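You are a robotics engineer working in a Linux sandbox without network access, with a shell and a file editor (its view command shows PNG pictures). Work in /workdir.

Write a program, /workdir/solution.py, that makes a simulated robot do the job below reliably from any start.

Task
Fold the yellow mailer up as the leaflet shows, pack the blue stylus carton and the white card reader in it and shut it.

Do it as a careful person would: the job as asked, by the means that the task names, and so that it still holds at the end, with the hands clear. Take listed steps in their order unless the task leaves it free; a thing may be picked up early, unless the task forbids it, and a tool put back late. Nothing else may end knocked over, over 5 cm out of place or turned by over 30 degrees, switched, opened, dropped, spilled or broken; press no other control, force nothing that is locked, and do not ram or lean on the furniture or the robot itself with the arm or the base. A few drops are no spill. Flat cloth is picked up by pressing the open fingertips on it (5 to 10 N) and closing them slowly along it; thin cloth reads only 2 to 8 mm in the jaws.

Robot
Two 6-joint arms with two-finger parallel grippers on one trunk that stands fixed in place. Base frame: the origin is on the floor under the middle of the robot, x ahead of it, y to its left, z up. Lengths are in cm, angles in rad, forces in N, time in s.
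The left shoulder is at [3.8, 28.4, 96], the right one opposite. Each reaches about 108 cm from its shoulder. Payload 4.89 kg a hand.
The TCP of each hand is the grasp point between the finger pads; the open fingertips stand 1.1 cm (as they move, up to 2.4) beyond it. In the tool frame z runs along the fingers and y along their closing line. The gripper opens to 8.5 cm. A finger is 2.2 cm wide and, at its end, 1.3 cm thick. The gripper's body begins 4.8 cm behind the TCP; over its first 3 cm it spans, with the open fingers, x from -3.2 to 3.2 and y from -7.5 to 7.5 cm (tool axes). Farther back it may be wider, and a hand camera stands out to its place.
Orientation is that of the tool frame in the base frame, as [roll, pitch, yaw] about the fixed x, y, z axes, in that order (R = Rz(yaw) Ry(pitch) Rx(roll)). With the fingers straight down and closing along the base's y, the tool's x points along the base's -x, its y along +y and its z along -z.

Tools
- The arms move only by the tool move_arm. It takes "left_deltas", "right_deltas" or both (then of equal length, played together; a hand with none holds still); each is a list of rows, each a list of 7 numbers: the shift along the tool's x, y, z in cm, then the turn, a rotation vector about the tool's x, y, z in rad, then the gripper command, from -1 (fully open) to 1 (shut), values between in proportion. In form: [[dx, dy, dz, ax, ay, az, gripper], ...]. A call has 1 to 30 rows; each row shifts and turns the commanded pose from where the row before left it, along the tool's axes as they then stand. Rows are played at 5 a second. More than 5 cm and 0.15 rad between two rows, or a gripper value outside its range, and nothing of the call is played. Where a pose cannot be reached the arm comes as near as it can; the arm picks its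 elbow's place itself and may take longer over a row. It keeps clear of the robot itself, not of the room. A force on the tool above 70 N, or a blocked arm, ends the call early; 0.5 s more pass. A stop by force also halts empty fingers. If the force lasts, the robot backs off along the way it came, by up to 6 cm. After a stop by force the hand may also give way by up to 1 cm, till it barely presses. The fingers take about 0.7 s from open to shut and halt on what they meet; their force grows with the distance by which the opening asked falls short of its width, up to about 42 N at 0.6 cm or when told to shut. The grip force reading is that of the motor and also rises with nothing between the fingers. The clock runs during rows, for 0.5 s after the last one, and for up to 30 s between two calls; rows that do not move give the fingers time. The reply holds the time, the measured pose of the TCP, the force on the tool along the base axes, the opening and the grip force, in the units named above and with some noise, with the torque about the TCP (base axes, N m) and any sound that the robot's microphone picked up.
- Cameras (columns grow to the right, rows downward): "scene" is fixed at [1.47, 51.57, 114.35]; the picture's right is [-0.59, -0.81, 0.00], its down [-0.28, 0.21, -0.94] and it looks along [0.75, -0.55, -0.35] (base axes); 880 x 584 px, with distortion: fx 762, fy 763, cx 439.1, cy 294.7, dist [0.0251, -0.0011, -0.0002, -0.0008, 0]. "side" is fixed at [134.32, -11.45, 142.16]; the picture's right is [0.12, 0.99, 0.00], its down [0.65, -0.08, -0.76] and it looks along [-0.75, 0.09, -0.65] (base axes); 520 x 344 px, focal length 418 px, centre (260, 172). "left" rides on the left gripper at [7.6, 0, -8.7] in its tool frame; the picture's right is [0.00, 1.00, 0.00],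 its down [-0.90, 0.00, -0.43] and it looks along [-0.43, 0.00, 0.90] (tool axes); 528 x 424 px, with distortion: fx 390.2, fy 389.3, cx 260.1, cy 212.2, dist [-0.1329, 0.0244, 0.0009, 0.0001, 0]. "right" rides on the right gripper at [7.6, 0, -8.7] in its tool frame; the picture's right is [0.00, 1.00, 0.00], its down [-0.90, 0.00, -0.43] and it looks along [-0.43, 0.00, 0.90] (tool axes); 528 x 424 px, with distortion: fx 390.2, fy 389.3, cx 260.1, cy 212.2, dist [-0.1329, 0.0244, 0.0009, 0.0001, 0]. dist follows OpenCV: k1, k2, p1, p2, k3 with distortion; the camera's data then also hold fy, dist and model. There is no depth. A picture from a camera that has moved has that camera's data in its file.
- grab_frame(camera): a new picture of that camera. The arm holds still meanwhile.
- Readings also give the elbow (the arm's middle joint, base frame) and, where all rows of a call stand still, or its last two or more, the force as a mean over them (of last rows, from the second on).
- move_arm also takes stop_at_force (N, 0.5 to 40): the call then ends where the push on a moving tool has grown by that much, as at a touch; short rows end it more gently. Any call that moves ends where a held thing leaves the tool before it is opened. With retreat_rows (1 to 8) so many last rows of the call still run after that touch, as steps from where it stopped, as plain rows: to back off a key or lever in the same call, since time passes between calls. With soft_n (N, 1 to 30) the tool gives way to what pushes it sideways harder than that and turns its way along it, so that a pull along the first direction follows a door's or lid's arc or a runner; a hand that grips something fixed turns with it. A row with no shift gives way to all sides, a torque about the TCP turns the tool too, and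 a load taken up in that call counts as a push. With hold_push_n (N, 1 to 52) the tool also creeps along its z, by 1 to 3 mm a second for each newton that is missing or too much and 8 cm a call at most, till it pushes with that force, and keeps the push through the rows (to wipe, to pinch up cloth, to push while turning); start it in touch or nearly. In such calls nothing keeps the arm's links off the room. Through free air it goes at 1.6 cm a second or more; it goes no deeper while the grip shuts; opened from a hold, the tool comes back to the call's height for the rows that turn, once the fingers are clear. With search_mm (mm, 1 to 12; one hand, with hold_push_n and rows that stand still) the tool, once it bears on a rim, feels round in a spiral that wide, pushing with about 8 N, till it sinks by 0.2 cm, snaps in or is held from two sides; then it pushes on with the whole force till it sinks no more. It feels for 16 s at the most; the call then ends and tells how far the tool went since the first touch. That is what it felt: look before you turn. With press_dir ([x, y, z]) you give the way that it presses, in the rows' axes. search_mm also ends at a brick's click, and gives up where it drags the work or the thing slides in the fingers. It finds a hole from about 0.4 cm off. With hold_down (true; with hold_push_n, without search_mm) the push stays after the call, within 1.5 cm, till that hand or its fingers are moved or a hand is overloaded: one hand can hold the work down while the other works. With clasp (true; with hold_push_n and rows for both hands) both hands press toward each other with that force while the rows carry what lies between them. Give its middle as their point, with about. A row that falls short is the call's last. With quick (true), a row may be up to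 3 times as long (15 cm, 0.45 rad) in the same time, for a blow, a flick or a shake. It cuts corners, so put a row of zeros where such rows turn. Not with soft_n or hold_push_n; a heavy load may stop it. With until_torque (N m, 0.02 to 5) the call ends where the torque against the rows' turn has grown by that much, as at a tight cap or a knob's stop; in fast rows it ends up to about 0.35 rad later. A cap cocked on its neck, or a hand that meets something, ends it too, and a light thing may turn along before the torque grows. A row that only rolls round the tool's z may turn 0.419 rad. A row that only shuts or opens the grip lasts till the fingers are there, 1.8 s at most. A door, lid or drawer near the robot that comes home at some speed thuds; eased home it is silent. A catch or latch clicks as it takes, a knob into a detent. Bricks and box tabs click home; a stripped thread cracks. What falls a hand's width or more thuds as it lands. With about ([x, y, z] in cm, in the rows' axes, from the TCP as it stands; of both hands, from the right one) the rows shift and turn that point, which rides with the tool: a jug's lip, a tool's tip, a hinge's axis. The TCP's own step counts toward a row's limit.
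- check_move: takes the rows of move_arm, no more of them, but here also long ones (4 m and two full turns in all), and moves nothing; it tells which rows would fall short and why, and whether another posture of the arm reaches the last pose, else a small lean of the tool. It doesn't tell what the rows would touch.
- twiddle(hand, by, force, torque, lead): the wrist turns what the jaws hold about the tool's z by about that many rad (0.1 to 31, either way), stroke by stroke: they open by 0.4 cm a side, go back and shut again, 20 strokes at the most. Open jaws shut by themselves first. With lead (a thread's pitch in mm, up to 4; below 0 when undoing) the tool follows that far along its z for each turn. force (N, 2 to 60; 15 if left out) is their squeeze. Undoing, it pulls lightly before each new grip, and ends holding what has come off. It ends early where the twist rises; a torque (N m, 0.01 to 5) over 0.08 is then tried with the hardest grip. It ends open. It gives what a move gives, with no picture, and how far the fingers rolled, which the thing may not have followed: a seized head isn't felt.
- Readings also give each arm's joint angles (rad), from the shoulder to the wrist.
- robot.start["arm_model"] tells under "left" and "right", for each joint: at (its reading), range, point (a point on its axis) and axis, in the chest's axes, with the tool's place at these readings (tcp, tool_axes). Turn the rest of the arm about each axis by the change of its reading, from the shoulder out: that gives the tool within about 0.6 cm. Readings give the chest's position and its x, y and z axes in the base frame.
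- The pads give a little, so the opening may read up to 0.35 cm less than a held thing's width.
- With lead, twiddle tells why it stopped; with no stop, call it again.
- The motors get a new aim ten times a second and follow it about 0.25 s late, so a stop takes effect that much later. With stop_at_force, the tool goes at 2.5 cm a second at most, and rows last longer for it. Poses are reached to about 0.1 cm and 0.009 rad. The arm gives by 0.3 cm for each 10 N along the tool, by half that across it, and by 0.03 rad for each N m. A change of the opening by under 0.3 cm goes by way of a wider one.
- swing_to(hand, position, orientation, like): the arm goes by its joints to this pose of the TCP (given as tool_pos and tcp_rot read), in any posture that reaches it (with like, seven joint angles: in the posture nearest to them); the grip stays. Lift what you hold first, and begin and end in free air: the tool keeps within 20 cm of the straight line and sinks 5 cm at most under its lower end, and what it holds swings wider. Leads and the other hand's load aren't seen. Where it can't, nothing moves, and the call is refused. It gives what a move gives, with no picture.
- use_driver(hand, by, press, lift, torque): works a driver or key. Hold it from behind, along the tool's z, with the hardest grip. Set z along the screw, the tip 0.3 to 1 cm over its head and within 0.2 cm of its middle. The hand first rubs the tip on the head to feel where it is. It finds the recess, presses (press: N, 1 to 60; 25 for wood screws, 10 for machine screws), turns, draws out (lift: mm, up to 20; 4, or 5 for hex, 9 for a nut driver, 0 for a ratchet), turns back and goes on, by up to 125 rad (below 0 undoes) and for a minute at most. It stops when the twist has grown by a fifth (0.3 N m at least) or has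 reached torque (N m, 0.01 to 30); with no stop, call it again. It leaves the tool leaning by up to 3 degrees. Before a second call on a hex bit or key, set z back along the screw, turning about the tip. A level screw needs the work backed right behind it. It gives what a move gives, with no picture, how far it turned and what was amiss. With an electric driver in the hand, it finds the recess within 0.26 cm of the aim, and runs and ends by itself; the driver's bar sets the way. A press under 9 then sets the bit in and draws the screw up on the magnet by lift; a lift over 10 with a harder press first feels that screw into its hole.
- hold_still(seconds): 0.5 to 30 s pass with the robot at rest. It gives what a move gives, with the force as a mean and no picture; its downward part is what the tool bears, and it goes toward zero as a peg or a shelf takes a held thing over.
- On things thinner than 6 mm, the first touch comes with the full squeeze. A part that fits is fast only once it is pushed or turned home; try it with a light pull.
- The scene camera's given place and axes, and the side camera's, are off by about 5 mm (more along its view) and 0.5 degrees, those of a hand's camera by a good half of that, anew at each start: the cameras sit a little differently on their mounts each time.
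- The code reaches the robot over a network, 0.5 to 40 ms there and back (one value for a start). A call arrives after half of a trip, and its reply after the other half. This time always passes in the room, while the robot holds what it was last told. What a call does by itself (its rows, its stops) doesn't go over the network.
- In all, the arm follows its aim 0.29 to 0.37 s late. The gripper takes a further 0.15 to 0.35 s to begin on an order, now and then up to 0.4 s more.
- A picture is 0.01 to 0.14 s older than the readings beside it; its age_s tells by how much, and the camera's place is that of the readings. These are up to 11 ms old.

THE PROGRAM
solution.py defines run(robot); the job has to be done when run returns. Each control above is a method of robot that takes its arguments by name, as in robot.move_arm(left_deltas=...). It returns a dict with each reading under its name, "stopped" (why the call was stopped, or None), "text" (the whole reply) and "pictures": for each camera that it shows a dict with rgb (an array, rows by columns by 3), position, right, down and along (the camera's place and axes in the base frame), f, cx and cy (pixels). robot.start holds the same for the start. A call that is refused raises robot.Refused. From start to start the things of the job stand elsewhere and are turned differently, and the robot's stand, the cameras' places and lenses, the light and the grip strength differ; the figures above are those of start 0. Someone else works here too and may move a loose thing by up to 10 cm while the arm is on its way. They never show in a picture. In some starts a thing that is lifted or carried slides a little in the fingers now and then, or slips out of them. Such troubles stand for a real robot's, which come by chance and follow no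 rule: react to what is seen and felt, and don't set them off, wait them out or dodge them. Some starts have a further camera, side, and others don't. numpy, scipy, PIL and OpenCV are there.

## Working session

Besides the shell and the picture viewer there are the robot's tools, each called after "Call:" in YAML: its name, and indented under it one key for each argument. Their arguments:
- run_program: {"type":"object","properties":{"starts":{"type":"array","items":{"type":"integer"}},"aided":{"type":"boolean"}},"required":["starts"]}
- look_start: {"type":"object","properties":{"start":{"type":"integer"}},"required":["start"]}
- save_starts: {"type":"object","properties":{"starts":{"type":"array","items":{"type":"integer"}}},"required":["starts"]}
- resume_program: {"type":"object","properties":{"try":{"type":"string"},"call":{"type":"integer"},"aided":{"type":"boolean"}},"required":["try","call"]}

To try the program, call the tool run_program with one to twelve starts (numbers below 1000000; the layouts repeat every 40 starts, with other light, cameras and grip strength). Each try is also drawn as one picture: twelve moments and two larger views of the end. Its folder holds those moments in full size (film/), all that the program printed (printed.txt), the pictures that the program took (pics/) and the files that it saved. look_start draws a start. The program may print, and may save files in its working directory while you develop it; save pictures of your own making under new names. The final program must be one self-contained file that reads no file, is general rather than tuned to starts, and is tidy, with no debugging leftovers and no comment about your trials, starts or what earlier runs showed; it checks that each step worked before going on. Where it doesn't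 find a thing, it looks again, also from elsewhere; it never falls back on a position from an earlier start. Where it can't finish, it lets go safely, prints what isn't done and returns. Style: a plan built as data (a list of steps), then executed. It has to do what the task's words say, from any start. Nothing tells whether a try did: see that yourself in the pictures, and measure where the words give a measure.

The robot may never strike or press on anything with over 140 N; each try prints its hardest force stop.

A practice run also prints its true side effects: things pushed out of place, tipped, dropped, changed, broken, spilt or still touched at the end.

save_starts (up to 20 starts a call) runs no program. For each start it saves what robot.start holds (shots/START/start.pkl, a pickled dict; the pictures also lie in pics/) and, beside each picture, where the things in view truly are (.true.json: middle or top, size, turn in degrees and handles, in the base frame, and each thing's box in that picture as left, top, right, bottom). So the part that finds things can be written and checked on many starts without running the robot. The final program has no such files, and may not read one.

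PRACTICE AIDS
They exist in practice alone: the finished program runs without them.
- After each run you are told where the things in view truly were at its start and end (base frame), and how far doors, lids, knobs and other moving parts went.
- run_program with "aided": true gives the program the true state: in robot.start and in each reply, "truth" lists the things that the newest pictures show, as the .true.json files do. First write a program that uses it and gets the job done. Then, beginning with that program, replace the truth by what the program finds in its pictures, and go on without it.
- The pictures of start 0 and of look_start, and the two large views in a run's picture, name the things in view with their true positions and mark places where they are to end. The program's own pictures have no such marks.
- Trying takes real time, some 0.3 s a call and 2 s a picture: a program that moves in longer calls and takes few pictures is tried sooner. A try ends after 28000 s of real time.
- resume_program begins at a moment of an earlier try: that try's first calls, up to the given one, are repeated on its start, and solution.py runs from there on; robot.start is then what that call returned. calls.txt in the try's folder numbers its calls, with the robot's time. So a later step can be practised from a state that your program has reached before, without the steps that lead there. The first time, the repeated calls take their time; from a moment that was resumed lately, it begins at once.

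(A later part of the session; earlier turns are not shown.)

```bash
cd /workdir && cat src/a_geom.py src/b_rig.py
```

```text
"""Fold a roll-end mailer, pack a stylus carton and a card reader in it, and shut it.

The mailer's frame: u across it (to its right), v from the front wall toward the lid, z up
from the table. Lengths are in cm, and angles in degrees unless they go to the robot.
"""
import copy
import functools
import heapq
import itertools
import re
from collections import namedtuple

import cv2
import numpy as np
from scipy.spatial import cKDTree
from scipy.spatial.transform import Rotation

X, Y, Z = np.eye(3)
LEFT, RIGHT = -1, 1
NAME = {LEFT: "left", RIGHT: "right"}


class Failed(Exception):
    """A step cannot be brought to a good end."""


# ---------------------------------------------------------------- geometry

def vec(*values):
    return np.array(values, float)


def norm(v):
    return float(np.linalg.norm(v))


def unit(v):
    return np.asarray(v, float) / norm(v)


def sin(degrees):
    return np.sin(np.radians(degrees))


def cos(degrees):
    return np.cos(np.radians(degrees))


def wrap(degrees, period=360):
    return (degrees + period / 2) % period - period / 2


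def span(start, end, step):
    """Evenly spaced values from start to end, at most step apart."""
    return np.linspace(start, end, max(2, int(np.ceil(abs(end - start) / step)) + 1))


def ramp(x, xs, ys):
    return float(np.interp(x, xs, ys))


def turn(axis, degrees):
    x, y, z = axis
    cross = np.array([[0, -z, y], [z, 0, -x], [-y, x, 0]])
    return np.eye(3) + sin(degrees) * cross + (1 - cos(degrees)) * cross @ cross


def rotvec(matrix):
    return Rotation.from_matrix(matrix).as_rotvec()


def filled(outline):
    """Points about a centimetre apart all over a polygon."""
    outline = np.array(outline, np.float32)
    (left, low), (right, high) = outline.min(axis=0), outline.max(axis=0)
    return np.array([(u, v) for u in span(left, right, 1) for v in span(low, high, 1)
                     if cv2.pointPolygonTest(outline, (float(u), float(v)), True) > -0.3])


# ---------------------------------------------------------------- the gripper

OPEN = 8.5
PAD_WIDTH, PAD_THICK = 2.2, 0.75
UPRIGHT = np.column_stack([-Y, -X, -Z])
CAMERA_PLACE, CAMERA_AXIS = vec(7.6, 0, -8.7), vec(-0.43, 0, 0.90)
Pose = namedtuple("Pose", "p R width")


def tip_reach(width):
    """How far the fingertips stand beyond the TCP at this opening."""
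    return 1.13 + 0.93 * (np.sqrt(5.7 ** 2 - (width / 2 - 0.5) ** 2) - 4.293)


def lean(out=0.0, back=0.0, twist=0.0, side=RIGHT):
    """A tool orientation in the mailer's frame.

    With all at zero the fingers point down and close along u, with the camera to the front.
    The wrist leans out to the given side and back toward the lid; a twist of 90 brings the
    camera round to that side.
    """
    tilt = Rotation.from_rotvec([-back, side * out, 0], degrees=True).as_matrix()
    return tilt @ turn(Z, side * twist) @ UPRIGHT


def tips_at(point, R, width=0.0):
    """The pose with the middle between the fingertips at point."""
    return Pose(np.asarray(point, float) - R[:, 2] * tip_reach(width), R, width)


def tip_extent(R, normal):
    """How far the shut fingertips stand out from their middle, against normal."""
    x, y, z = R.T @ normal
    return abs(x) * PAD_WIDTH / 2 + max(abs(y) * PAD_THICK, abs(y) * 1.3 + z * 0.7)


def tips_on(point, normal, R):
    """The pose in which the shut fingertips just touch a plane at point."""
    return tips_at(point + normal * tip_extent(R, normal), R)


def viewing(point, R, distance):
    """The pose in which the hand's camera looks at point, with the fingers out of its way."""
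    return Pose(point - R @ (distance * CAMERA_AXIS + CAMERA_PLACE), R, OPEN)


def shifted(pose, by):
    return pose._replace(p=pose.p + by)


def opened(pose, width):
    return pose._replace(width=width)


def drawn_back(pose, by):
    return shifted(pose, -by * pose.R[:, 2])


# ---------------------------------------------------------------- the mailer

CARD = 0.28
TRAY_RADIUS = 6.5  # a thing this near the mailer's middle lies in its tray
Panel = namedtuple("Panel", "parent pivot out length outline")


def mirrored(half):
    return half + [(-u, v) for u, v in reversed(half)]


def blank_panels():
    """Each panel as it lies flat: a point of its crease, the way out from there, its outline."""
    notch = [(1.2 * cos(a), -10.85 + 1.2 * sin(a)) for a in (70, 35, 0)]
    round_end = [(5.0 + 2.2 * cos(a), 23.9 + 2.2 * sin(a)) for a in (0, 22, 45, 68, 90)]
    panels = {
        "base": Panel(None, (0, 0), (0, 1), 0, mirrored([(8.83, -5.15), (8.83, 5.15)])),
        "front": Panel("base", (0, -5.15), (0, -1), 5.7,
                       mirrored(notch + [(8.5, -10.85), (8.5, -5.15)])),
        "back": Panel("base", (0, 5.15), (0, 1), 5.8, mirrored([(8.5, 5.15), (8.5, 10.95)])),
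        "lid": Panel("back", (0, 10.95), (0, 1), 9.97, mirrored([(7.72, 10.95), (7.72, 20.92)])),
        "tuck": Panel("lid", (0, 20.92), (0, 1), 5.18, mirrored([(7.2, 20.92)] + round_end)),
    }
    ear = [(8.5, 5.42), (12.85, 5.42), (13.15, 5.72), (13.15, 9.1), (10.8, 10.55), (8.5, 10.7)]
    sides = {
        "front ear": ("front", (8.5, -5.15), 4.65, [(u, -v) for u, v in reversed(ear)]),
        "back ear": ("back", (8.5, 5.15), 4.65, ear),
        "outer": ("base", (8.83, 0), 5.8, [(8.83, -5.2), (14.63, -5.2), (14.63, 5.2), (8.83, 5.2)]),
        "top": ("outer", (14.63, 0), 0.69,
                [(14.63, -4.85), (15.32, -4.85), (15.32, 4.85), (14.63, 4.85)]),
        "inner": ("top", (15.32, 0), 5.48,
                  [(15.32, -4.85), (20.8, -4.5), (20.8, 4.5), (15.32, 4.85)]),
        "wing": ("lid", (7.72, 10.95), 4.78,
                 [(7.72, 11.25), (8.9, 11.6), (10.1, 12.45), (11.3, 13.75), (12.5, 15.5),
                  (12.5, 18.6), (7.72, 20.25)]),
    }
    for side in NAME:
        for name, (parent, (u0, v0), length, outline) in sides.items():
            parent = parent if parent in ("base", "front", "back", "lid") else (parent, side)
            outline = [(side * u, v) for u, v in outline][::side]
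            panels[name, side] = Panel(parent, (side * u0, v0), (side, 0), length, outline)
    return panels


PANELS = blank_panels()
CREASES = list(PANELS)[1:]
PANEL_POINTS = {name: filled(panel.outline) for name, panel in PANELS.items()}


@functools.lru_cache(maxsize=512)
def folding(name, angle):
    """The turn and the shift of a panel about its own crease."""
    panel = PANELS[name]
    pivot = vec(*panel.pivot, CARD / 2)
    fold = turn((panel.out[1], -panel.out[0], 0), angle)
    return fold, pivot - fold @ pivot


class Mailer:
    """Where the mailer lies and how far each crease is folded."""

    def __init__(self, origin, yaw, folds=None):
        self.origin, self.yaw = np.array(origin, float), float(yaw)
        self.R = turn(Z, self.yaw)
        self.folds = dict.fromkeys(CREASES, 0.0) | (folds or {})
        self.placings = {"base": (np.eye(3), np.zeros(3))}

    def refolded(self, folds):
        return Mailer(self.origin, self.yaw, self.folds | folds)

    def point(self, own):
        return self.origin + self.R @ own

    def to_base(self, pose):
        return Pose(self.point(pose.p), self.R @ pose.R, pose.width)

    def to_own(self, pose):
        return Pose(self.R.T @ (pose.p - self.origin), self.R.T @ pose.R, pose.width)

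    def moved(self, dx, dy, dyaw):
        return Mailer(self.origin + (dx, dy, 0), self.yaw + dyaw, self.folds)

    def lies_as(self, other, shift, swing):
        return norm(self.origin - other.origin) < shift and abs(wrap(self.yaw - other.yaw)) < swing

    def placing(self, name):
        """The turn and the shift that take a panel from where it lies flat to where it is."""
        if name not in self.placings:
            R, t = self.placing(PANELS[name].parent)
            fold, shift = folding(name, self.folds[name])
            self.placings[name] = R @ fold, t + R @ shift
        return self.placings[name]

    def spot(self, name, radius, along=0.0):
        """A point on a panel's outer face, radius from its crease, and the normal there."""
        panel = PANELS[name]
        out = vec(*panel.out, 0)
        R, t = self.placing(name)
        flat = vec(*panel.pivot, 0) + radius * out + along * np.abs(out[[1, 0, 2]])
        return R @ flat + t, -R[:, 2]

    def edge(self, name, along):
        """A point of a panel's free edge and the way out along the panel."""
        point = self.spot(name, PANELS[name].length, along)[0]
        return point, unit(point - self.spot(name, 0, along)[0])

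    def footprint(self):
        """Points all over the ground under the mailer, in the base frame."""
        points = []
        for name in PANELS:
            R, t = self.placing(name)
            points.append(PANEL_POINTS[name] @ R[:, :2].T + t)
        return (self.origin + np.vstack(points) @ self.R.T)[:, :2]


# ---------------------------------------------------------------- the things to pack

Item = namedtuple("Item", "name size")
Place = namedtuple("Place", "middle yaw")
CARTON = Item("stylus carton", (13.0, 3.2, 1.7))
READER = Item("card reader", (6.6, 4.2, 1.6))
ITEMS = (CARTON, READER)


def footprint(item, place):
    length, width, _ = item.size
    points = filled(mirrored([(length / 2, -width / 2), (length / 2, width / 2)]))
    return place.middle[:2] + points @ turn(Z, place.yaw)[:2, :2].T


# ---------------------------------------------------------------- moving the arms

FAST, BRISK, SLOW, CREEP = 4.5, 1.5, 0.7, 0.2  # cm a row
ROWS_A_CALL = 30


def between(a, b, share):
    """The pose part of the way from a to b, with the fingertips on a straight line."""
    R = a.R @ Rotation.from_rotvec(share * rotvec(a.R.T @ b.R)).as_matrix()
    tip = (1 - share) * (a.p + 2 * a.R[:, 2]) + share * (b.p + 2 * b.R[:, 2])
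    return Pose(tip - 2 * R[:, 2], R, (1 - share) * a.width + share * b.width)


class Rig:
    """Both arms, driven by poses in the base frame."""

    def __init__(self, robot):
        self.robot = robot
        self.reading = robot.start
        self.aim = {side: self.pose(side) for side in NAME}
        self.clicks = 0  # how many the microphone has picked up
        self.taken_at = None  # while the right hand carries a thing, the pose in which it took it
        self.bearing = None  # the hand that has been set down to go on pressing

    def pose(self, side):
        name = NAME[side]
        R = Rotation.from_euler("xyz", self.reading[name + "_tcp_rot"]).as_matrix()
        return Pose(vec(*self.reading[name + "_tool_pos"]), R, self.reading[name + "_width"])

    def has_grip(self):
        """Whether the right hand's fingers still stand as wide as the thing that they took."""
        return abs(self.pose(RIGHT).width - self.taken_at.width + 0.1) < 0.5

    def check_bearing(self):
        if self.bearing and self.reading[NAME[self.bearing] + "_ft_force"][2] < 10:
            raise Failed("the hand that held the mailer down has lost it")

    def adopt(self, side):
        """Takes the measured pose of a hand that nothing loads as its commanded pose."""
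        self.aim[side] = opened(self.pose(side), self.aim[side].width)

    def row_to(self, side, pose):
        aim = self.aim[side]
        self.aim[side] = pose
        grip = float(np.clip(1 - 2 * pose.width / OPEN, -1, 1))
        return [*(aim.R.T @ (pose.p - aim.p)).tolist(), *rotvec(aim.R.T @ pose.R).tolist(), grip]

    def subdivide(self, paths, speed):
        """Cuts the hands' paths into steps that are short enough for a row."""
        swing = min(0.14, 0.04 + 0.05 * speed)
        at, steps = dict(self.aim), []
        for goals in zip(*paths.values()):
            goals = dict(zip(paths, goals))
            rows = max(max(norm(goal.p - at[side].p) / speed,
                           norm(rotvec(at[side].R.T @ goal.R)) / swing)
                       for side, goal in goals.items())
            count = max(1, int(np.ceil(rows)))
            steps += [{side: between(at[side], goals[side], (i + 1) / count) for side in paths}
                      for i in range(count)]
            at |= goals
        return steps

    def play(self, paths, speed, **options):
        """Moves along lists of poses, one for each hand; gives why it stopped, or None.

        A stop only because card has left the fingers does not end the move.
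        """
        steps, slips = self.subdivide(paths, speed), 0
        if self.bearing in paths:
            self.bearing = None
        while steps:
            self.check_bearing()
            now, steps = steps[:ROWS_A_CALL], steps[ROWS_A_CALL:]
            rows = {NAME[side] + "_deltas": [self.row_to(side, step[side]) for step in now]
                    for side in paths}
            self.reading = self.robot.move_arm(**rows, **options)
            self.clicks += bool(re.search("heard.*click", self.reading["text"]))
            stopped = self.reading["stopped"]
            if not stopped:
                continue
            row = re.search(r"stopped in row (\d+)", self.reading["text"])
            steps = now[int(np.clip(int(row[1]) if row else 1, 1, len(now))) - 1:] + steps
            for side in paths:
                self.aim[side] = opened(self.pose(side), steps[0][side].width)
            slips += 1
            if "left the tool" not in stopped or slips > 4 or self.taken_at:
                return stopped
            steps = self.subdivide({side: [step[side] for step in steps] for side in paths}, speed)
        return None

    def travel(self, paths, speed=FAST, slack=0.6):
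        """Moves through free air and comes to rest within slack of the end of the paths."""
        for near in (0.6, slack):
            stopped = self.play({side: path + path[-1:] * 2 for side, path in paths.items()}, speed)
            if stopped:
                raise Failed(stopped)
            for side in paths:
                self.adopt(side)
            if all(norm(self.aim[side].p - path[-1].p) < near for side, path in paths.items()):
                return
            paths = {side: path[-1:] for side, path in paths.items()}
        raise Failed("a hand cannot get to its goal")

    def feel(self, paths, force, speed=SLOW):
        """Moves until a hand meets this force; tells whether one did."""
        return self.play(paths, speed, stop_at_force=force) is not None

    def push_down(self, side, force, width=None, rows=4, **options):
        """Builds up a downward push where the hand stands."""
        aim = self.aim[side] if width is None else opened(self.aim[side], width)
        self.play({side: [aim] * rows}, CREEP, hold_push_n=force,
                  press_dir=(aim.R.T @ -Z).tolist(), **options)

    def picture(self, side):
        return self.robot.grab_frame(camera=NAME[side])["pictures"][NAME[side]]
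```

```bash
cd /workdir && ls runs/062_start73 runs/062_start73/film; ls runs/062_start73/pics | grep png | tr '\n' ' '; cat dev/mont.py
```

```text
runs/062_start73:
calls.txt
film
film.png
pics
printed.txt
solution.py

runs/062_start73/film:
00_0s.png
01_39s.png
02_77s.png
03_120s.png
04_172s.png
05_242s.png
06_350s.png
07_492s.png
08_680s.png
09_797s.png
10_934s.png
11_1058s.png
000_left.png 000_right.png 000_scene.png 000_side.png 002_left.png 003_right.png 006_right.png 009_left.png 010_right.png 018_left.png 019_right.png 028_left.png 029_right.png 030_left.png 031_right.png 032_left.png 034_left.png 037_left.png 039_left.png 045_right.png 047_right.png 050_right.png 052_right.png 058_left.png 059_right.png 065_right.png 073_right.png 092_left.png 093_right.png 099_left.png 107_left.png 127_left.png 146_left.png 147_right.png 153_right.png 169_left.png 170_right.png 176_left.png 192_left.png 193_right.png 199_left.png 207_left.png 213_left.png 233_left.png 234_right.png 240_right.png 246_right.png 268_left.png 269_right.png 272_right.png 278_right.png 283_left.png 288_left.png 289_right.png 291_right.png 293_right.png 295_right.png 297_right.png 303_right.png 309_left.png 311_right.png 317_right.png 324_right.png 326_left.png 327_right.png 329_right.png 334_left.png 342_right.png 344_left.png 345_right.png 349_left.png 357_left.png 358_right.png 364_left.png 378_left.png 379_right.png 384_right.png 398_left.png 399_right.png 401_right.png 413_right.png 416_right.png 418_left.png 419_right.png 425_right.png 438_left.png 439_right.png 445_right.png 458_left.png 459_right.png 464_right.png 478_left.png 479_right.png 484_right.png 498_left.png 499_right.png import sys,cv2,numpy as np
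def mont(files,out,cols,w,labels=None):
    ims=[]
    for i,f in enumerate(files):
        im=cv2.imread(f) if isinstance(f,str) else f
        h=int(im.shape[0]*w/im.shape[1])
        im=cv2.resize(im,(w,h),interpolation=cv2.INTER_AREA)
        cv2.putText(im,labels[i] if labels else str(i),(4,16),0,0.55,(0,255,0),2)
        ims.append(im)
    H=max(i.shape[0] for i in ims)
    ims=[np.pad(i,((0,H-i.shape[0]),(0,0),(0,0))) for i in ims]
    while len(ims)%cols: ims.append(ims[0]*0)
    cv2.imwrite(out,np.vstack([np.hstack(ims[i:i+cols]) for i in range(0,len(ims),cols)]))
if __name__=='__main__':
    fs=sys.argv[4:]
    mont(fs,sys.argv[1],int(sys.argv[2]),int(sys.argv[3]),[f.split('/')[-1][:-4] for f in fs])
```

```bash
cd /workdir && P=runs/062_start73/pics; python3 dev/mont.py /tmp/m1.png 4 440 $P/278_right.png $P/288_left.png $P/289_right.png $P/291_right.png $P/293_right.png $P/324_right.png $P/342_right.png $P/344_left.png $P/401_right.png $P/416_right.png $P/418_left.png $P/419_right.png; python3 dev/mont.py /tmp/m2.png 4 440 $P/425_right.png $P/438_left.png $P/439_right.png $P/445_right.png $P/458_left.png $P/459_right.png $P/478_left.png $P/479_right.png $P/498_left.png $P/499_right.png; sed -n 400,445p runs/062_start73/calls.txt | cut -c1-200
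```

```text
400 965.6 s move_arm
401 967.1 s move_arm
402 968.6 s move_arm
403 970.9 s move_arm
404 971.0 s grab_frame
405 971.0 s grab_frame
406 977.0 s move_arm
407 978.2 s move_arm
408 979.5 s move_arm
409 981.2 s move_arm
410 981.3 s grab_frame
411 984.7 s move_arm
412 986.8 s move_arm
413 993.6 s move_arm
414 997.1 s move_arm
415 1001.8 s move_arm
416 1002.8 s move_arm
417 1004.5 s move_arm
418 1008.0 s move_arm
419 1009.1 s move_arm
420 1010.7 s move_arm
421 1012.2 s move_arm
422 1014.5 s move_arm
423 1014.5 s grab_frame
424 1014.5 s grab_frame
425 1020.9 s move_arm
426 1022.0 s move_arm
427 1023.3 s move_arm
428 1025.5 s move_arm
429 1025.5 s grab_frame
430 1029.0 s move_arm
431 1031.1 s move_arm
432 1037.8 s move_arm
433 1041.4 s move_arm
434 1046.1 s move_arm
435 1047.1 s move_arm
436 1048.8 s move_arm
437 1051.3 s move_arm
438 1052.5 s move_arm
439 1054.0 s move_arm
440 1055.5 s move_arm
441 1057.8 s move_arm
442 1057.8 s grab_frame
443 1057.9 s grab_frame
```

View /tmp/m1.png

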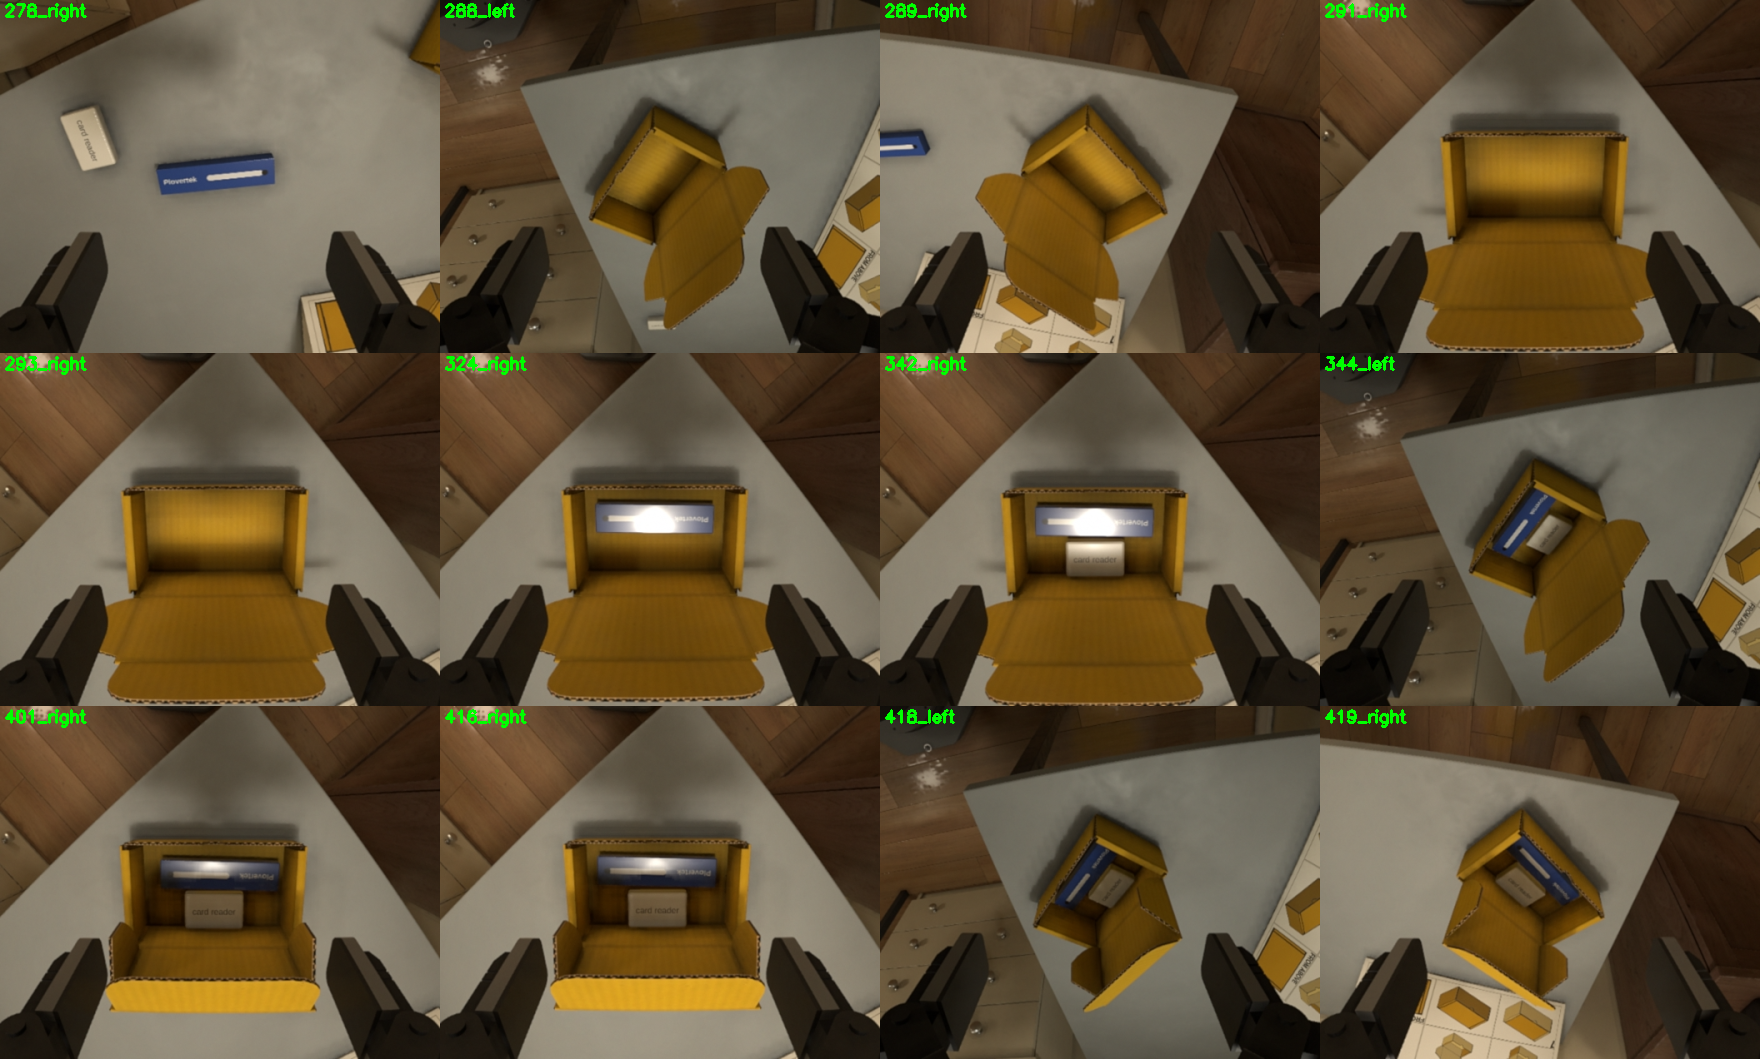

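View /tmp/m2.png

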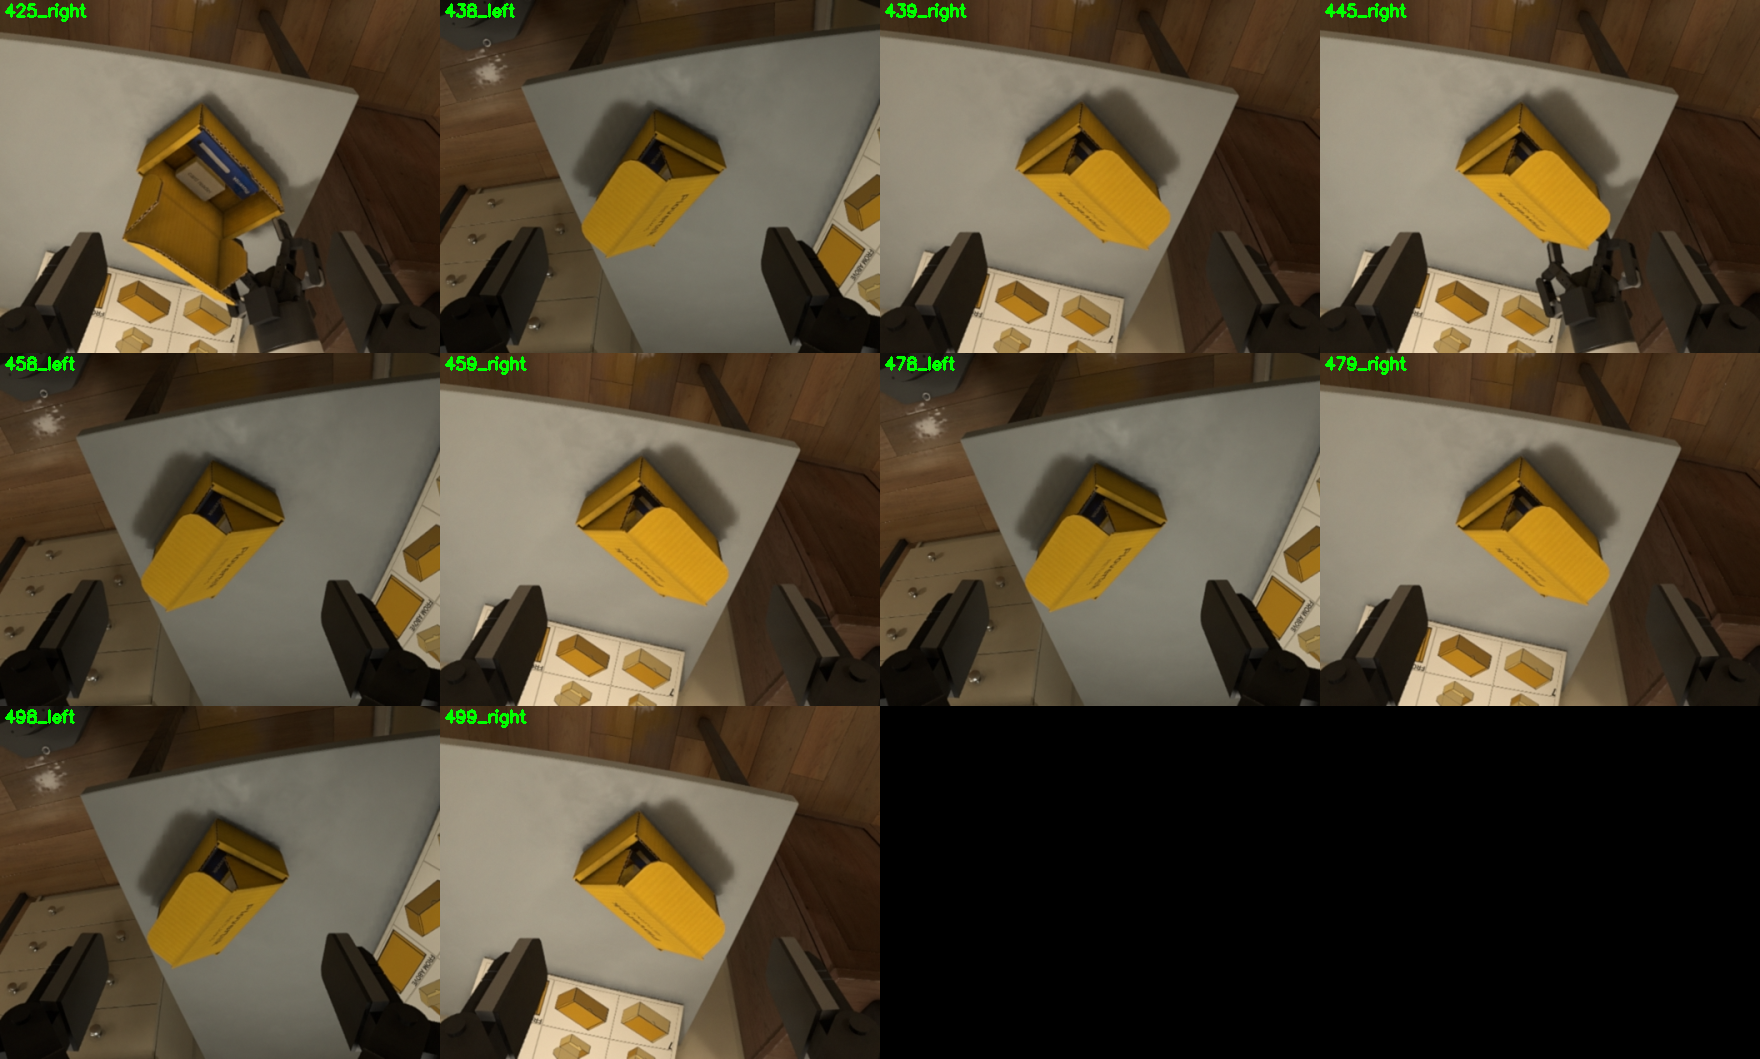

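```bash
cd /workdir && cat src/c_eyes.py
```

```text
# ---------------------------------------------------------------- pictures

def sampled(image, pixels, outside=0.0):
    """The image's values at a table of pixel positions."""
    return cv2.remap(image, np.ascontiguousarray(pixels, np.float32), None, cv2.INTER_LINEAR,
                     borderMode=cv2.BORDER_CONSTANT, borderValue=outside)


def hand_balls(pose, whole):
    """Balls, as middle and radius, that enclose a hand's fingers or the whole hand."""
    reach = tip_reach(pose.width)
    balls = [((x, sign * (pose.width / 2 + out), reach - back), radius + 0.4 * whole)
             for sign in (-1, 1) for x in (-0.7, 0.1, 0.8)
             for out, back, radius in ((0.45, 0.4, 0.8), (0.7, 1.2, 0.95), (0.7, 2.2, 1.0),
                                       (0.8, 3.2, 1.1), (1.0, 4.4, 1.6))]
    if whole:
        balls += [((0, sign * (pose.width / 4 + 2.8), -5), 2.8) for sign in (-1, 1)]
        balls += [((0, 0, z), 4.8) for z in range(-9, -34, -4)]
        balls += [((8, 0, -10), 3.2), ((-5.5, 0, -11), 3.0)]
    return [(pose.p + pose.R @ middle, radius) for middle, radius in balls]


class View:
    """A hand camera's picture, with the colour measures that tell the things apart."""

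    def __init__(self, picture, side, hands):
        self.side = side
        self.eye = vec(*picture["position"])
        axes = np.column_stack([picture[name] for name in ("right", "down", "along")])
        self.axes = Rotation.from_matrix(axes).as_matrix()
        self.focal = vec(picture["f"], picture.get("fy", picture["f"]))
        self.centre = vec(picture["cx"], picture["cy"])
        self.distortion = vec(*picture.get("dist", np.zeros(5)))
        red, green, blue = cv2.split(cv2.GaussianBlur(np.float32(picture["rgb"]), (0, 0), 0.7))
        self.free = self.clear_of(hands, red.shape)
        self.card = green - 1.3 * blue
        self.yellow = np.clip(((green - blue) / (green + blue + 8) - 0.40) / 0.08, -1, 1)
        self.yellow[self.free == 0] = 0
        self.blue = np.clip((blue - red) / (blue + red + 8), -0.3, 0.3)
        self.white = np.log(blue + 8)

    def clear_of(self, hands, shape):
        """Marks the pixels in which no hand is in the way."""
        pixels = np.float32(np.dstack(np.meshgrid(*(np.arange(1.5, n, 4) for n in shape[::-1]))))
        rays = self.rays(pixels.reshape(-1, 2))
        free = np.ones(len(rays), bool)
        for side, pose in hands.items():
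            for middle, radius in hand_balls(pose, side != self.side):
                way = middle - self.eye
                free &= rays @ way < np.sqrt(max(0, way @ way - radius ** 2))
        return cv2.resize(np.float32(free.reshape(pixels.shape[:2])), shape[::-1])

    def remounted(self, error):
        """The same picture from a camera shifted and turned by error, in its own axes."""
        view = copy.copy(self)
        view.eye = self.eye + self.axes @ error[:3]
        view.axes = self.axes @ Rotation.from_rotvec(error[3:], degrees=True).as_matrix()
        return view

    def rays(self, pixels):
        flat = cv2.undistortPoints(((pixels - self.centre) / self.focal)[:, None], np.eye(3),
                                   self.distortion)[:, 0]
        rays = np.column_stack([flat, np.ones(len(flat))]) @ self.axes.T
        return rays / np.linalg.norm(rays, axis=1, keepdims=True)

    def project(self, points):
        own = (points - self.eye) @ self.axes
        x, y = np.moveaxis(np.clip(own[..., :2] / np.maximum(own[..., 2:], 0.1), -1.2, 1.2), -1, 0)
        k1, k2, p1, p2, k3 = self.distortion
        r = x * x + y * y
        scale = 1 + r * (k1 + r * (k2 + r * k3))
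        bent = [x * scale + 2 * p1 * x * y + p2 * (r + 2 * x * x),
                y * scale + 2 * p2 * x * y + p1 * (r + 2 * y * y)]
        return self.centre + self.focal * np.stack(bent, -1)

    def from_above(self, image, middle, yaw, radius, grain):
        """The level square around middle, drawn with its rows along yaw; NaN where unseen."""
        steps = np.arange(-round(radius / grain), round(radius / grain) + 1) * grain
        along, across, _ = turn(Z, yaw).T
        points = middle + steps[None, :, None] * along + steps[:, None, None] * across
        pixels = self.project(points)
        return points, np.where(sampled(self.free, pixels) > 0.99, sampled(image, pixels), np.nan)


# ---------------------------------------------------------------- matching the mailer

class Outlines:
    """Points along the outlines of all panels, as they lie flat."""
    GRAIN = 0.1

    def __init__(self):
        rows = []
        self.labels = np.full((640, 640), -1, np.int32)
        for index, panel in enumerate(PANELS.values()):
            corners = np.array(panel.outline)
            cv2.fillPoly(self.labels, [np.int32(np.round(corners / self.GRAIN)) + 320], index)
            for start, end in zip(corners, np.roll(corners, -1, axis=0)):
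                count = int(np.ceil(norm(end - start) / 0.8))
                step = (end - start) / count
                rows += [(index, *(start + (i + 0.5) * step), *step) for i in range(count)]
        rows = np.array(rows)
        self.panel = rows[:, 0].astype(int)
        self.points = np.column_stack([rows[:, 1:3], np.full(len(rows), CARD / 2)])
        self.steps = np.column_stack([rows[:, 3:5], np.zeros(len(rows))])
        self.outward = np.cross(self.steps, Z) / np.linalg.norm(self.steps, axis=1, keepdims=True)
        neighbour = self.label_at(self.points + 0.12 * self.outward)
        self.crease = np.where(neighbour < 0, -1, np.maximum(neighbour, self.panel) - 1)
        self.splits = np.flatnonzero(np.diff(self.panel)) + 1

    def label_at(self, points):
        cells = np.clip(np.round(points[..., :2] / self.GRAIN) + 320, 0, 639).astype(int)
        return self.labels[cells[..., 1], cells[..., 0]]


OUTLINES = Outlines()


class Shape:
    """The outline points of a mailer in the base frame."""

    def __init__(self, mailer):
        turns, shifts = (np.array(part) for part in zip(*map(mailer.placing, PANELS)))
        self.turns, self.shifts = mailer.R @ turns, mailer.origin + shifts @ mailer.R.T
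        self.normals = self.turns[OUTLINES.panel, :, 2]
        self.bends = np.array([mailer.folds[name] for name in CREASES])[OUTLINES.crease]
        self.points = self.turned(OUTLINES.points) + self.shifts[OUTLINES.panel]

    def turned(self, vectors):
        return np.einsum("nij,nj->ni", self.turns[OUTLINES.panel], vectors)

    def on_faces(self, faces):
        return self.points + faces[:, None] * CARD / 2 * self.normals

    def cover(self, view):
        """The pixels that the mailer covers in a view."""
        corners = np.int32(view.project(self.points - self.turned(OUTLINES.steps) / 2) * 8)
        mask = np.zeros(view.yellow.shape, np.uint8)
        for polygon in np.split(corners, OUTLINES.splits):
            cv2.fillPoly(mask, [polygon], 1, shift=3)
        return mask

    def card_along(self, eye, points):
        """For the sight line to each point, how far along it other card comes first."""
        eyes = np.einsum("pji,pj->pi", self.turns, eye - self.shifts)[:, None]
        ways = (points - eye) @ self.turns
        share = (CARD / 2 - eyes[..., 2]) / (ways[..., 2] + 1e-9)
        panels = np.arange(len(PANELS))[:, None]
        hits = OUTLINES.label_at(eyes + share[..., None] * ways) == panels
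        return np.where(hits & (panels != OUTLINES.panel), share, np.inf).min(axis=0)


class Edges:
    """The edges of a mailer that should show in a view, and what the picture has there."""

    def __init__(self, shape, view):
        sight = view.eye - shape.points
        self.view, self.faces = view, np.sign(np.sum(sight * shape.normals, axis=1))
        outward = shape.turned(OUTLINES.outward)
        hidden = shape.card_along(view.eye, shape.points - 0.15 * outward) < 0.998
        backed = shape.card_along(view.eye, shape.points + 0.3 * outward) < np.inf
        points = shape.on_faces(self.faces)
        pixels = view.project(points)
        free = sampled(view.free, pixels[:, None])[:, 0] > 0.99
        sharp = (OUTLINES.crease < 0) | ((self.faces < 0) & (shape.bends > 40))
        self.shown = shown = np.flatnonzero(free & ~hidden & (sharp | ~backed))
        self.pixels = pixels[shown]
        along = view.project((points + shape.turned(OUTLINES.steps))[shown]) - self.pixels
        self.lengths = np.linalg.norm(along, axis=1) + 1e-6
        self.across = along[:, ::-1] * (-1, 1) * (self.faces[shown] / self.lengths)[:, None]
        self.backed = backed[shown]
        rims = view.project(shape.on_faces(-self.faces)[shown]) - self.pixels
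        self.rims = np.maximum(0, np.sum(rims * self.across, axis=1))

    def weights(self):
        """The length that each point stands for; edges that fall together count once."""
        pairs = cKDTree(self.pixels).query_pairs(8, output_type="ndarray").T
        gaps, across = self.pixels[pairs[0]] - self.pixels[pairs[1]], self.across[pairs]
        beside = np.sum(gaps * across[0], axis=1)
        along = np.linalg.norm(gaps - beside[:, None] * across[0], axis=1)
        shared = (np.maximum(0, 1 - along / 7) * (np.abs(beside) < 3.5)
                  * (np.abs(np.sum(across[0] * across[1], axis=1)) > 0.9))
        doubled = (shared * self.lengths[pairs[::-1]]).ravel()
        crowd = self.lengths + np.bincount(pairs.ravel(), doubled, len(self.lengths))
        return self.lengths * np.minimum(1, np.maximum(7, self.lengths) / crowd)

    def falls(self, offsets):
        """How steeply the card's colour falls off at these offsets beside each edge."""
        pixels = self.pixels[:, None] + offsets[..., None] * self.across[:, None]
        profiles = sampled(self.view.card, pixels, np.nan)
        level = np.maximum(profiles.max(axis=1, keepdims=True), 0) + 15
        return np.nan_to_num((profiles[:, :-2] - profiles[:, 2:]) / (2 * level))

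    def strengths(self, reach):
        """How clear an edge there is, up to reach pixels aside; 1 is a good one.

        Before other card an edge is fainter, and the colour may rise again beyond its dark rim.
        """
        if not len(self.shown):
            return np.zeros((0, 2 * reach + 1))
        offsets = np.arange(-reach - 1, reach + 2)[None]
        fall, rise = self.falls(offsets), -self.falls(offsets + self.rims[:, None])
        return np.where(self.backed[:, None], np.maximum(fall, rise) / 0.085, fall / 0.15)

    def support(self, slack=1):
        return np.clip(self.strengths(slack).max(axis=1), 0, 1)

    def misses(self, reach):
        """How far beside each edge the picture has one, and how sure that is."""
        strengths = self.strengths(reach + 1)
        nearness = 1 - 0.5 * np.linspace(-1, 1, 2 * reach + 1) ** 2
        best = 1 + np.argmax(strengths[:, 1:-1] * nearness, axis=1)
        before, peak, after = (strengths[np.arange(len(best)), best + k] for k in (-1, 0, 1))
        fine = np.clip(0.5 * (after - before) / np.maximum(2 * peak - before - after, 1e-6), -1, 1)
        sureness = np.clip(peak - 0.35, 0, 1) * self.weights() / np.where(self.backed, 10, 6)
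        return best - reach - 1 + fine, sureness

    def drift(self, shape, view):
        """How far aside each edge comes to lie with a slightly different shape or view."""
        pixels = view.project(shape.on_faces(self.faces)[self.shown])
        return np.sum((pixels - self.pixels) * self.across, axis=1)


def overlap(views, shape):
    """Yellow pixels that the mailer covers, less the others that it covers."""
    return sum(float(np.vdot(view.yellow, np.float32(shape.cover(view)))) for view in views)


def likeness(views, mailer):
    shape = Shape(mailer)
    edges = [Edges(shape, view) for view in views]
    return overlap(views, shape) / 4 + sum(e.weights() @ (e.support() - 0.45) for e in edges)


def agreement(views, mailer, slack=1):
    """The share of the mailer's edges that the pictures bear out."""
    edges = [Edges(Shape(mailer), view) for view in views]
    total = sum(e.lengths.sum() for e in edges)
    return sum(e.lengths @ e.support(slack) for e in edges) / max(300, total)


def adjust(scene, spreads, reaches):
    """Least squares on the edges, for values near zero that scene turns into mailer and views."""
    values = np.zeros(len(spreads))
    for reach in reaches:
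        mailer, views = scene(values)
        edges = [Edges(Shape(mailer), view) for view in views]
        misses, weights = (np.concatenate(part) for part in zip(*(e.misses(reach) for e in edges)))
        slopes = []
        for nudge in np.diag(0.01 * spreads):
            mailer, views = scene(values + nudge)
            shape = Shape(mailer)
            slopes.append(100 * np.concatenate([e.drift(shape, v) for e, v in zip(edges, views)]))
        slopes, step = np.array(slopes), np.zeros(len(spreads))
        for _ in range(5):
            weighted = slopes * weights / (1 + ((misses - step @ slopes) / (0.3 * reach)) ** 2)
            step = np.linalg.solve(weighted @ slopes.T + np.eye(len(spreads)),
                                   weighted @ misses - values / spreads)
        values = values + step * spreads
    return values


def polished(views, mailer, loose):
    """Fine fit of the mailer's place and creases; those not named as loose hardly give."""
    names = [name for name in CREASES if name in loose or abs(mailer.folds[name]) > 5]

    def scene(values):
        folds = {name: mailer.folds[name] + value for name, value in zip(names, values[3:])}
        return mailer.moved(*values[:3]).refolded(folds), views

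    spreads = vec(1, 1, 3, *(6 if name in loose else 0.5 * len(views) for name in names))
    return scene(adjust(scene, spreads, (6, 4, 3, 2)))[0]


def rescanned(views, mailer, before, expected, margin):
    """Finds the angles of the creases that were worked on: all together, then one by one."""
    def merit(option):
        surprise = sum(min(25, *np.abs(option.folds[name] - vec(before[name], angle)))
                       for name, angle in expected.items())
        return likeness(views, option) - 0.4 * len(views) * surprise

    def best(*choices):
        return max([mailer] + [mailer.refolded(folds) for folds in choices], key=merit)

    mailer = best(*({name: (1 - share) * before[name] + share * expected[name] for name in expected}
                    for share in np.linspace(0.2, 1, 5)))
    for name in (name for name in CREASES if name in expected):
        low, high = sorted((before[name], expected[name]))
        mailer = best(*({name: angle} for angle in span(low - 20, high + margin, 4)))
        mailer = best(*({name: mailer.folds[name] + by} for by in (-2, -1, 1, 2)))
    return mailer


def located(views, mailer, swings):
    """Searches the views for a mailer folded like this one and turned by about one of swings."""
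    def climb(guess, stride):
        score = overlap(views, Shape(guess))
        for move in itertools.islice(itertools.cycle(np.diag(stride * vec(1, 1, 4))), 12):
            for option in (guess.moved(*move), guess.moved(*-move)):
                if (gain := overlap(views, Shape(option)) - score) > 0:
                    guess, score = option, score + gain
                    break
        return score, guess

    spots = []
    for view in views:
        _, _, stats, middles = cv2.connectedComponentsWithStats(np.uint8(view.yellow > 0.1))
        if len(stats) > 1:
            largest = 1 + np.argmax(stats[1:, cv2.CC_STAT_AREA])
            ray = view.rays(middles[[largest]])[0]
            height = Shape(mailer).points[:, 2].mean()
            point = view.eye + ray * (height - view.eye[2]) / ray[2]
            spots.append((stats[largest, cv2.CC_STAT_AREA], point))
    guesses = [mailer]
    for yaw in swings if spots else ():
        turned = mailer.moved(0, 0, yaw)
        shift = max(spots, key=lambda spot: spot[0])[1] - Shape(turned).points.mean(axis=0)
        guesses.append(turned.moved(*shift[:2], 0))
    for stride, keep in ((2.5, 4), (1, 2), (0.35, 1)):
        ranked = sorted((climb(guess, stride) for guess in guesses), key=lambda pair: -pair[0])
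        guesses = [guess for _, guess in ranked[:keep]]
    return guesses[0]


# ---------------------------------------------------------------- the table and the things

# How much a thing must stand out in the tray, where glare can whiten the carton, and on the table.
LEAST_CONTRAST = {CARTON: (0.14, 0.14), READER: (0.62, 0.33)}


def table_corner(views, inside):
    """The table's corner that points to the robot: where two edges to the darker floor meet."""
    grain, run, total = 0.5, 50, 0
    for view in views:
        points, light = view.from_above(view.white, inside, -45, 50, grain)
        for axis in (0, 1):
            rise = np.clip(np.roll(light, -2, axis) - np.roll(light, 2, axis), -0.5, 0.5)
            mean = cv2.blur(np.nan_to_num(rise), (run, 1) if axis == 0 else (1, run))
            total = total + np.roll(mean, -run // 2, 1 - axis)
    near = total[:len(total) // 2 - 6, :len(total) // 2 - 6]
    return points[np.unravel_index(np.argmax(near), near.shape)][:2] if near.max() > 0.4 else None


def best_rectangle(view, item, tray, around, radius, yaws, grain):
    """The place where a rectangle of the thing's size stands out most on all four sides."""
    image, depth = (view.blue, item.size[2]) if item == CARTON else (view.white, 0.2)
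    strip, found = round(0.6 / grain) | 1, []
    for yaw in yaws:
        points, picture = view.from_above(image, around - depth / 2 * Z, yaw, radius + 8, grain)
        unseen, picture = np.float32(np.isnan(picture)), np.nan_to_num(picture)
        sight = np.abs((around - view.eye) @ turn(Z, yaw))
        sizes = (item.size[:2] + depth * sight[:2] / sight[2]) / grain
        sides = []
        for axis, (size, other) in enumerate((sizes[::-1], sizes)):
            window = (int(0.9 * other) | 1, strip)[::1 - 2 * axis]
            mean = np.where(cv2.blur(unseen, window) > 1e-3, np.nan, cv2.blur(picture, window))
            inner, outer = round((size - strip) / 2), round((size + strip) / 2)
            sides += [np.roll(mean, sign * inner, axis) - np.roll(mean, sign * outer, axis)
                      for sign in (-1, 1)]
        sides = np.clip(np.nan_to_num(sides), 0, 1)
        in_tray = np.linalg.norm(points[..., :2] - tray[:2], axis=2) < TRAY_RADIUS
        score = np.sqrt(np.sqrt(sides.prod(axis=0))) / np.where(in_tray, *LEAST_CONTRAST[item])
        score[np.linalg.norm(points[..., :2] - around[:2], axis=2) > radius] = 0
        at = np.unravel_index(np.argmax(score), score.shape)
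        found.append((score[at], Place(points[at] + depth / 2 * Z, yaw)))
    return max(found, key=lambda pair: pair[0])


def spotted(views, item, tray, around, radius):
    """Where a thing lies within radius of around, or None; tray is the mailer's middle."""
    found = []
    for view in views:
        match = functools.partial(best_rectangle, view, item, tray)
        _, rough = match(around, radius, range(0, 180, 6), 0.2 + radius / 400)
        found.append(match(rough.middle, 0.8, rough.yaw + np.arange(-5, 6), 0.06))
    score, place = max(found, key=lambda pair: pair[0])
    return place if score > 1 else None


def carton_hides_rim(view, mailer):
    """Whether, seen from over the tray, the carton reaches up to the top of the right wall."""
    line = np.array([[mailer.point(vec(7.6, v, 6)) for v in span(-4.5, 4.5, 0.1)]])
    return np.count_nonzero(sampled(view.blue, view.project(line)) > 0.12) > 12


def propped_carton(views, mailer):
    """The carton's middle and axes in the mailer's frame if it leans on the right wall, or None."""
    corners = vec(*itertools.product((-0.5, 0.5), repeat=3)) * CARTON.size
    blues = [cv2.morphologyEx(np.uint8(view.blue > 0.12), cv2.MORPH_CLOSE, np.ones((17, 17)))
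             for view in views]

    def leaning(tilt, v, yaw):
        """Its foot is outside the tray if tilt is above zero; nearly level, it is balanced."""
        R, way = turn(Z, yaw) @ turn(Y, tilt), np.sign(tilt) * (abs(tilt) > 26)
        to_foot = (5.85 + 0.15 * way) / sin(max(26, abs(tilt)))
        from_rim = vec(way * (to_foot - CARTON.size[0] / 2), 0, CARTON.size[2] / 2)
        return vec(8.5 + 0.45 * way, v, 6) + R @ from_rim, R

    def covered(values):
        """The blue pixels and all pixels that the carton would cover."""
        middle, R = leaning(*values)
        points, counts = mailer.origin + (middle + corners @ R.T) @ mailer.R.T, np.zeros(2)
        for view, blue in zip(views, blues):
            mask = cv2.fillConvexPoly(0 * blue, cv2.convexHull(np.int32(view.project(points))), 1)
            counts += np.count_nonzero(mask & blue), np.count_nonzero(mask)
        return counts

    def merit(values):
        return covered(values) @ (2, -1)

    best = max(itertools.product(span(-60, 60, 3), span(-4, 4, 0.8), span(-24, 24, 12)), key=merit)
    for scale in (1, 1, 0.5, 0.25):
        nudges = scale * vec(*itertools.product((-2, 0, 2), (-0.5, 0, 0.5), (-6, 0, 6)))
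        best = max(best + nudges, key=merit)
    return leaning(*best) if np.divide(*covered(best)) > 0.72 else None


def carton_offset(view, hand, depth):
    """How far toward the camera the held carton's middle is; its bottom is depth beyond the TCP."""
    xs, ys = np.meshgrid(span(2.5, 11, 0.05), span(-1.2, 1.2, 0.2))
    points = hand.p + np.dstack([xs, ys, np.full_like(xs, depth)]) @ hand.R.T
    blue = sampled(view.blue, view.project(points)).mean(axis=0)
    fall = blue[:-6] - blue[6:]
    return xs[0, np.argmax(fall) + 3] - CARTON.size[0] / 2 if fall.max() > 0.2 else None


class Eyes:
    """Takes pictures with the hand cameras and keeps track of how these sit on their mounts."""

    def __init__(self, rig):
        self.rig = rig
        self.errors = {side: np.zeros(6) for side in NAME}
        self.calibrated = False

    def view(self, side):
        picture = self.rig.picture(side)
        hands = {hand: self.rig.pose(hand) for hand in NAME}
        return View(picture, side, hands).remounted(self.errors[side])

    def find_blank(self, views, guess):
        """The flat blank, with the height at which it lies, or None."""
        mailer = located(views, guess, range(0, 360, 30))

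        def scene(values):
            return Mailer(mailer.origin + values[:3], mailer.yaw + values[3]), views

        mailer = scene(adjust(scene, vec(2, 2, 3, 4), (12, 8, 6, 4, 3)))[0]
        return mailer if agreement(views, mailer, 4) > 0.65 else None

    def calibrate(self, views, mailer):
        """Fits the errors of both mounts, and the blank's place, to views from all round."""
        def scene(values):
            errors = dict(zip(NAME, values[3:].reshape(2, 6)))
            return mailer.moved(*values[:3]), [view.remounted(errors[view.side]) for view in views]

        values = adjust(scene, vec(1, 1, 2, *[0.15] * 12), (12, 8, 5, 3, 2))
        mailer, views = scene(values)
        if agreement(views, mailer) < 0.75:
            raise Failed("the views of the blank do not agree")
        for side, error in zip(NAME, values[3:].reshape(2, 6)):
            self.errors[side] = self.errors[side] + error
        self.calibrated = True
        return mailer

    def refit(self, views, mailer, expected):
        """The mailer as the views show it; expected holds the angles that were worked toward."""
        def settled(guess, loose=expected, margin=20):
            for _ in range(2 * bool(loose)):
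                guess = rescanned(views, guess, mailer.folds, loose, margin)
                guess = polished(views, guess, expected)
            return polished(views, guess, expected)

        def best(*options):
            return max(options, key=lambda option: likeness(views, option))

        fit, slack = settled(mailer), 1 if self.calibrated else 4
        if agreement(views, fit, slack) < 0.74:
            guesses = [mailer] + [mailer.refolded(expected)] * bool(expected)
            swings = (-15, 0, 15) if self.calibrated else range(0, 360, 30)
            fit = best(fit, *(settled(located(views, guess, swings)) for guess in guesses))
        if self.calibrated and len(views) > 1 and agreement(views, fit) < 0.84:
            fit = best(fit, settled(fit, mailer.folds | expected, 60))
        return fit if agreement(views, fit, slack) > 0.55 else None
```

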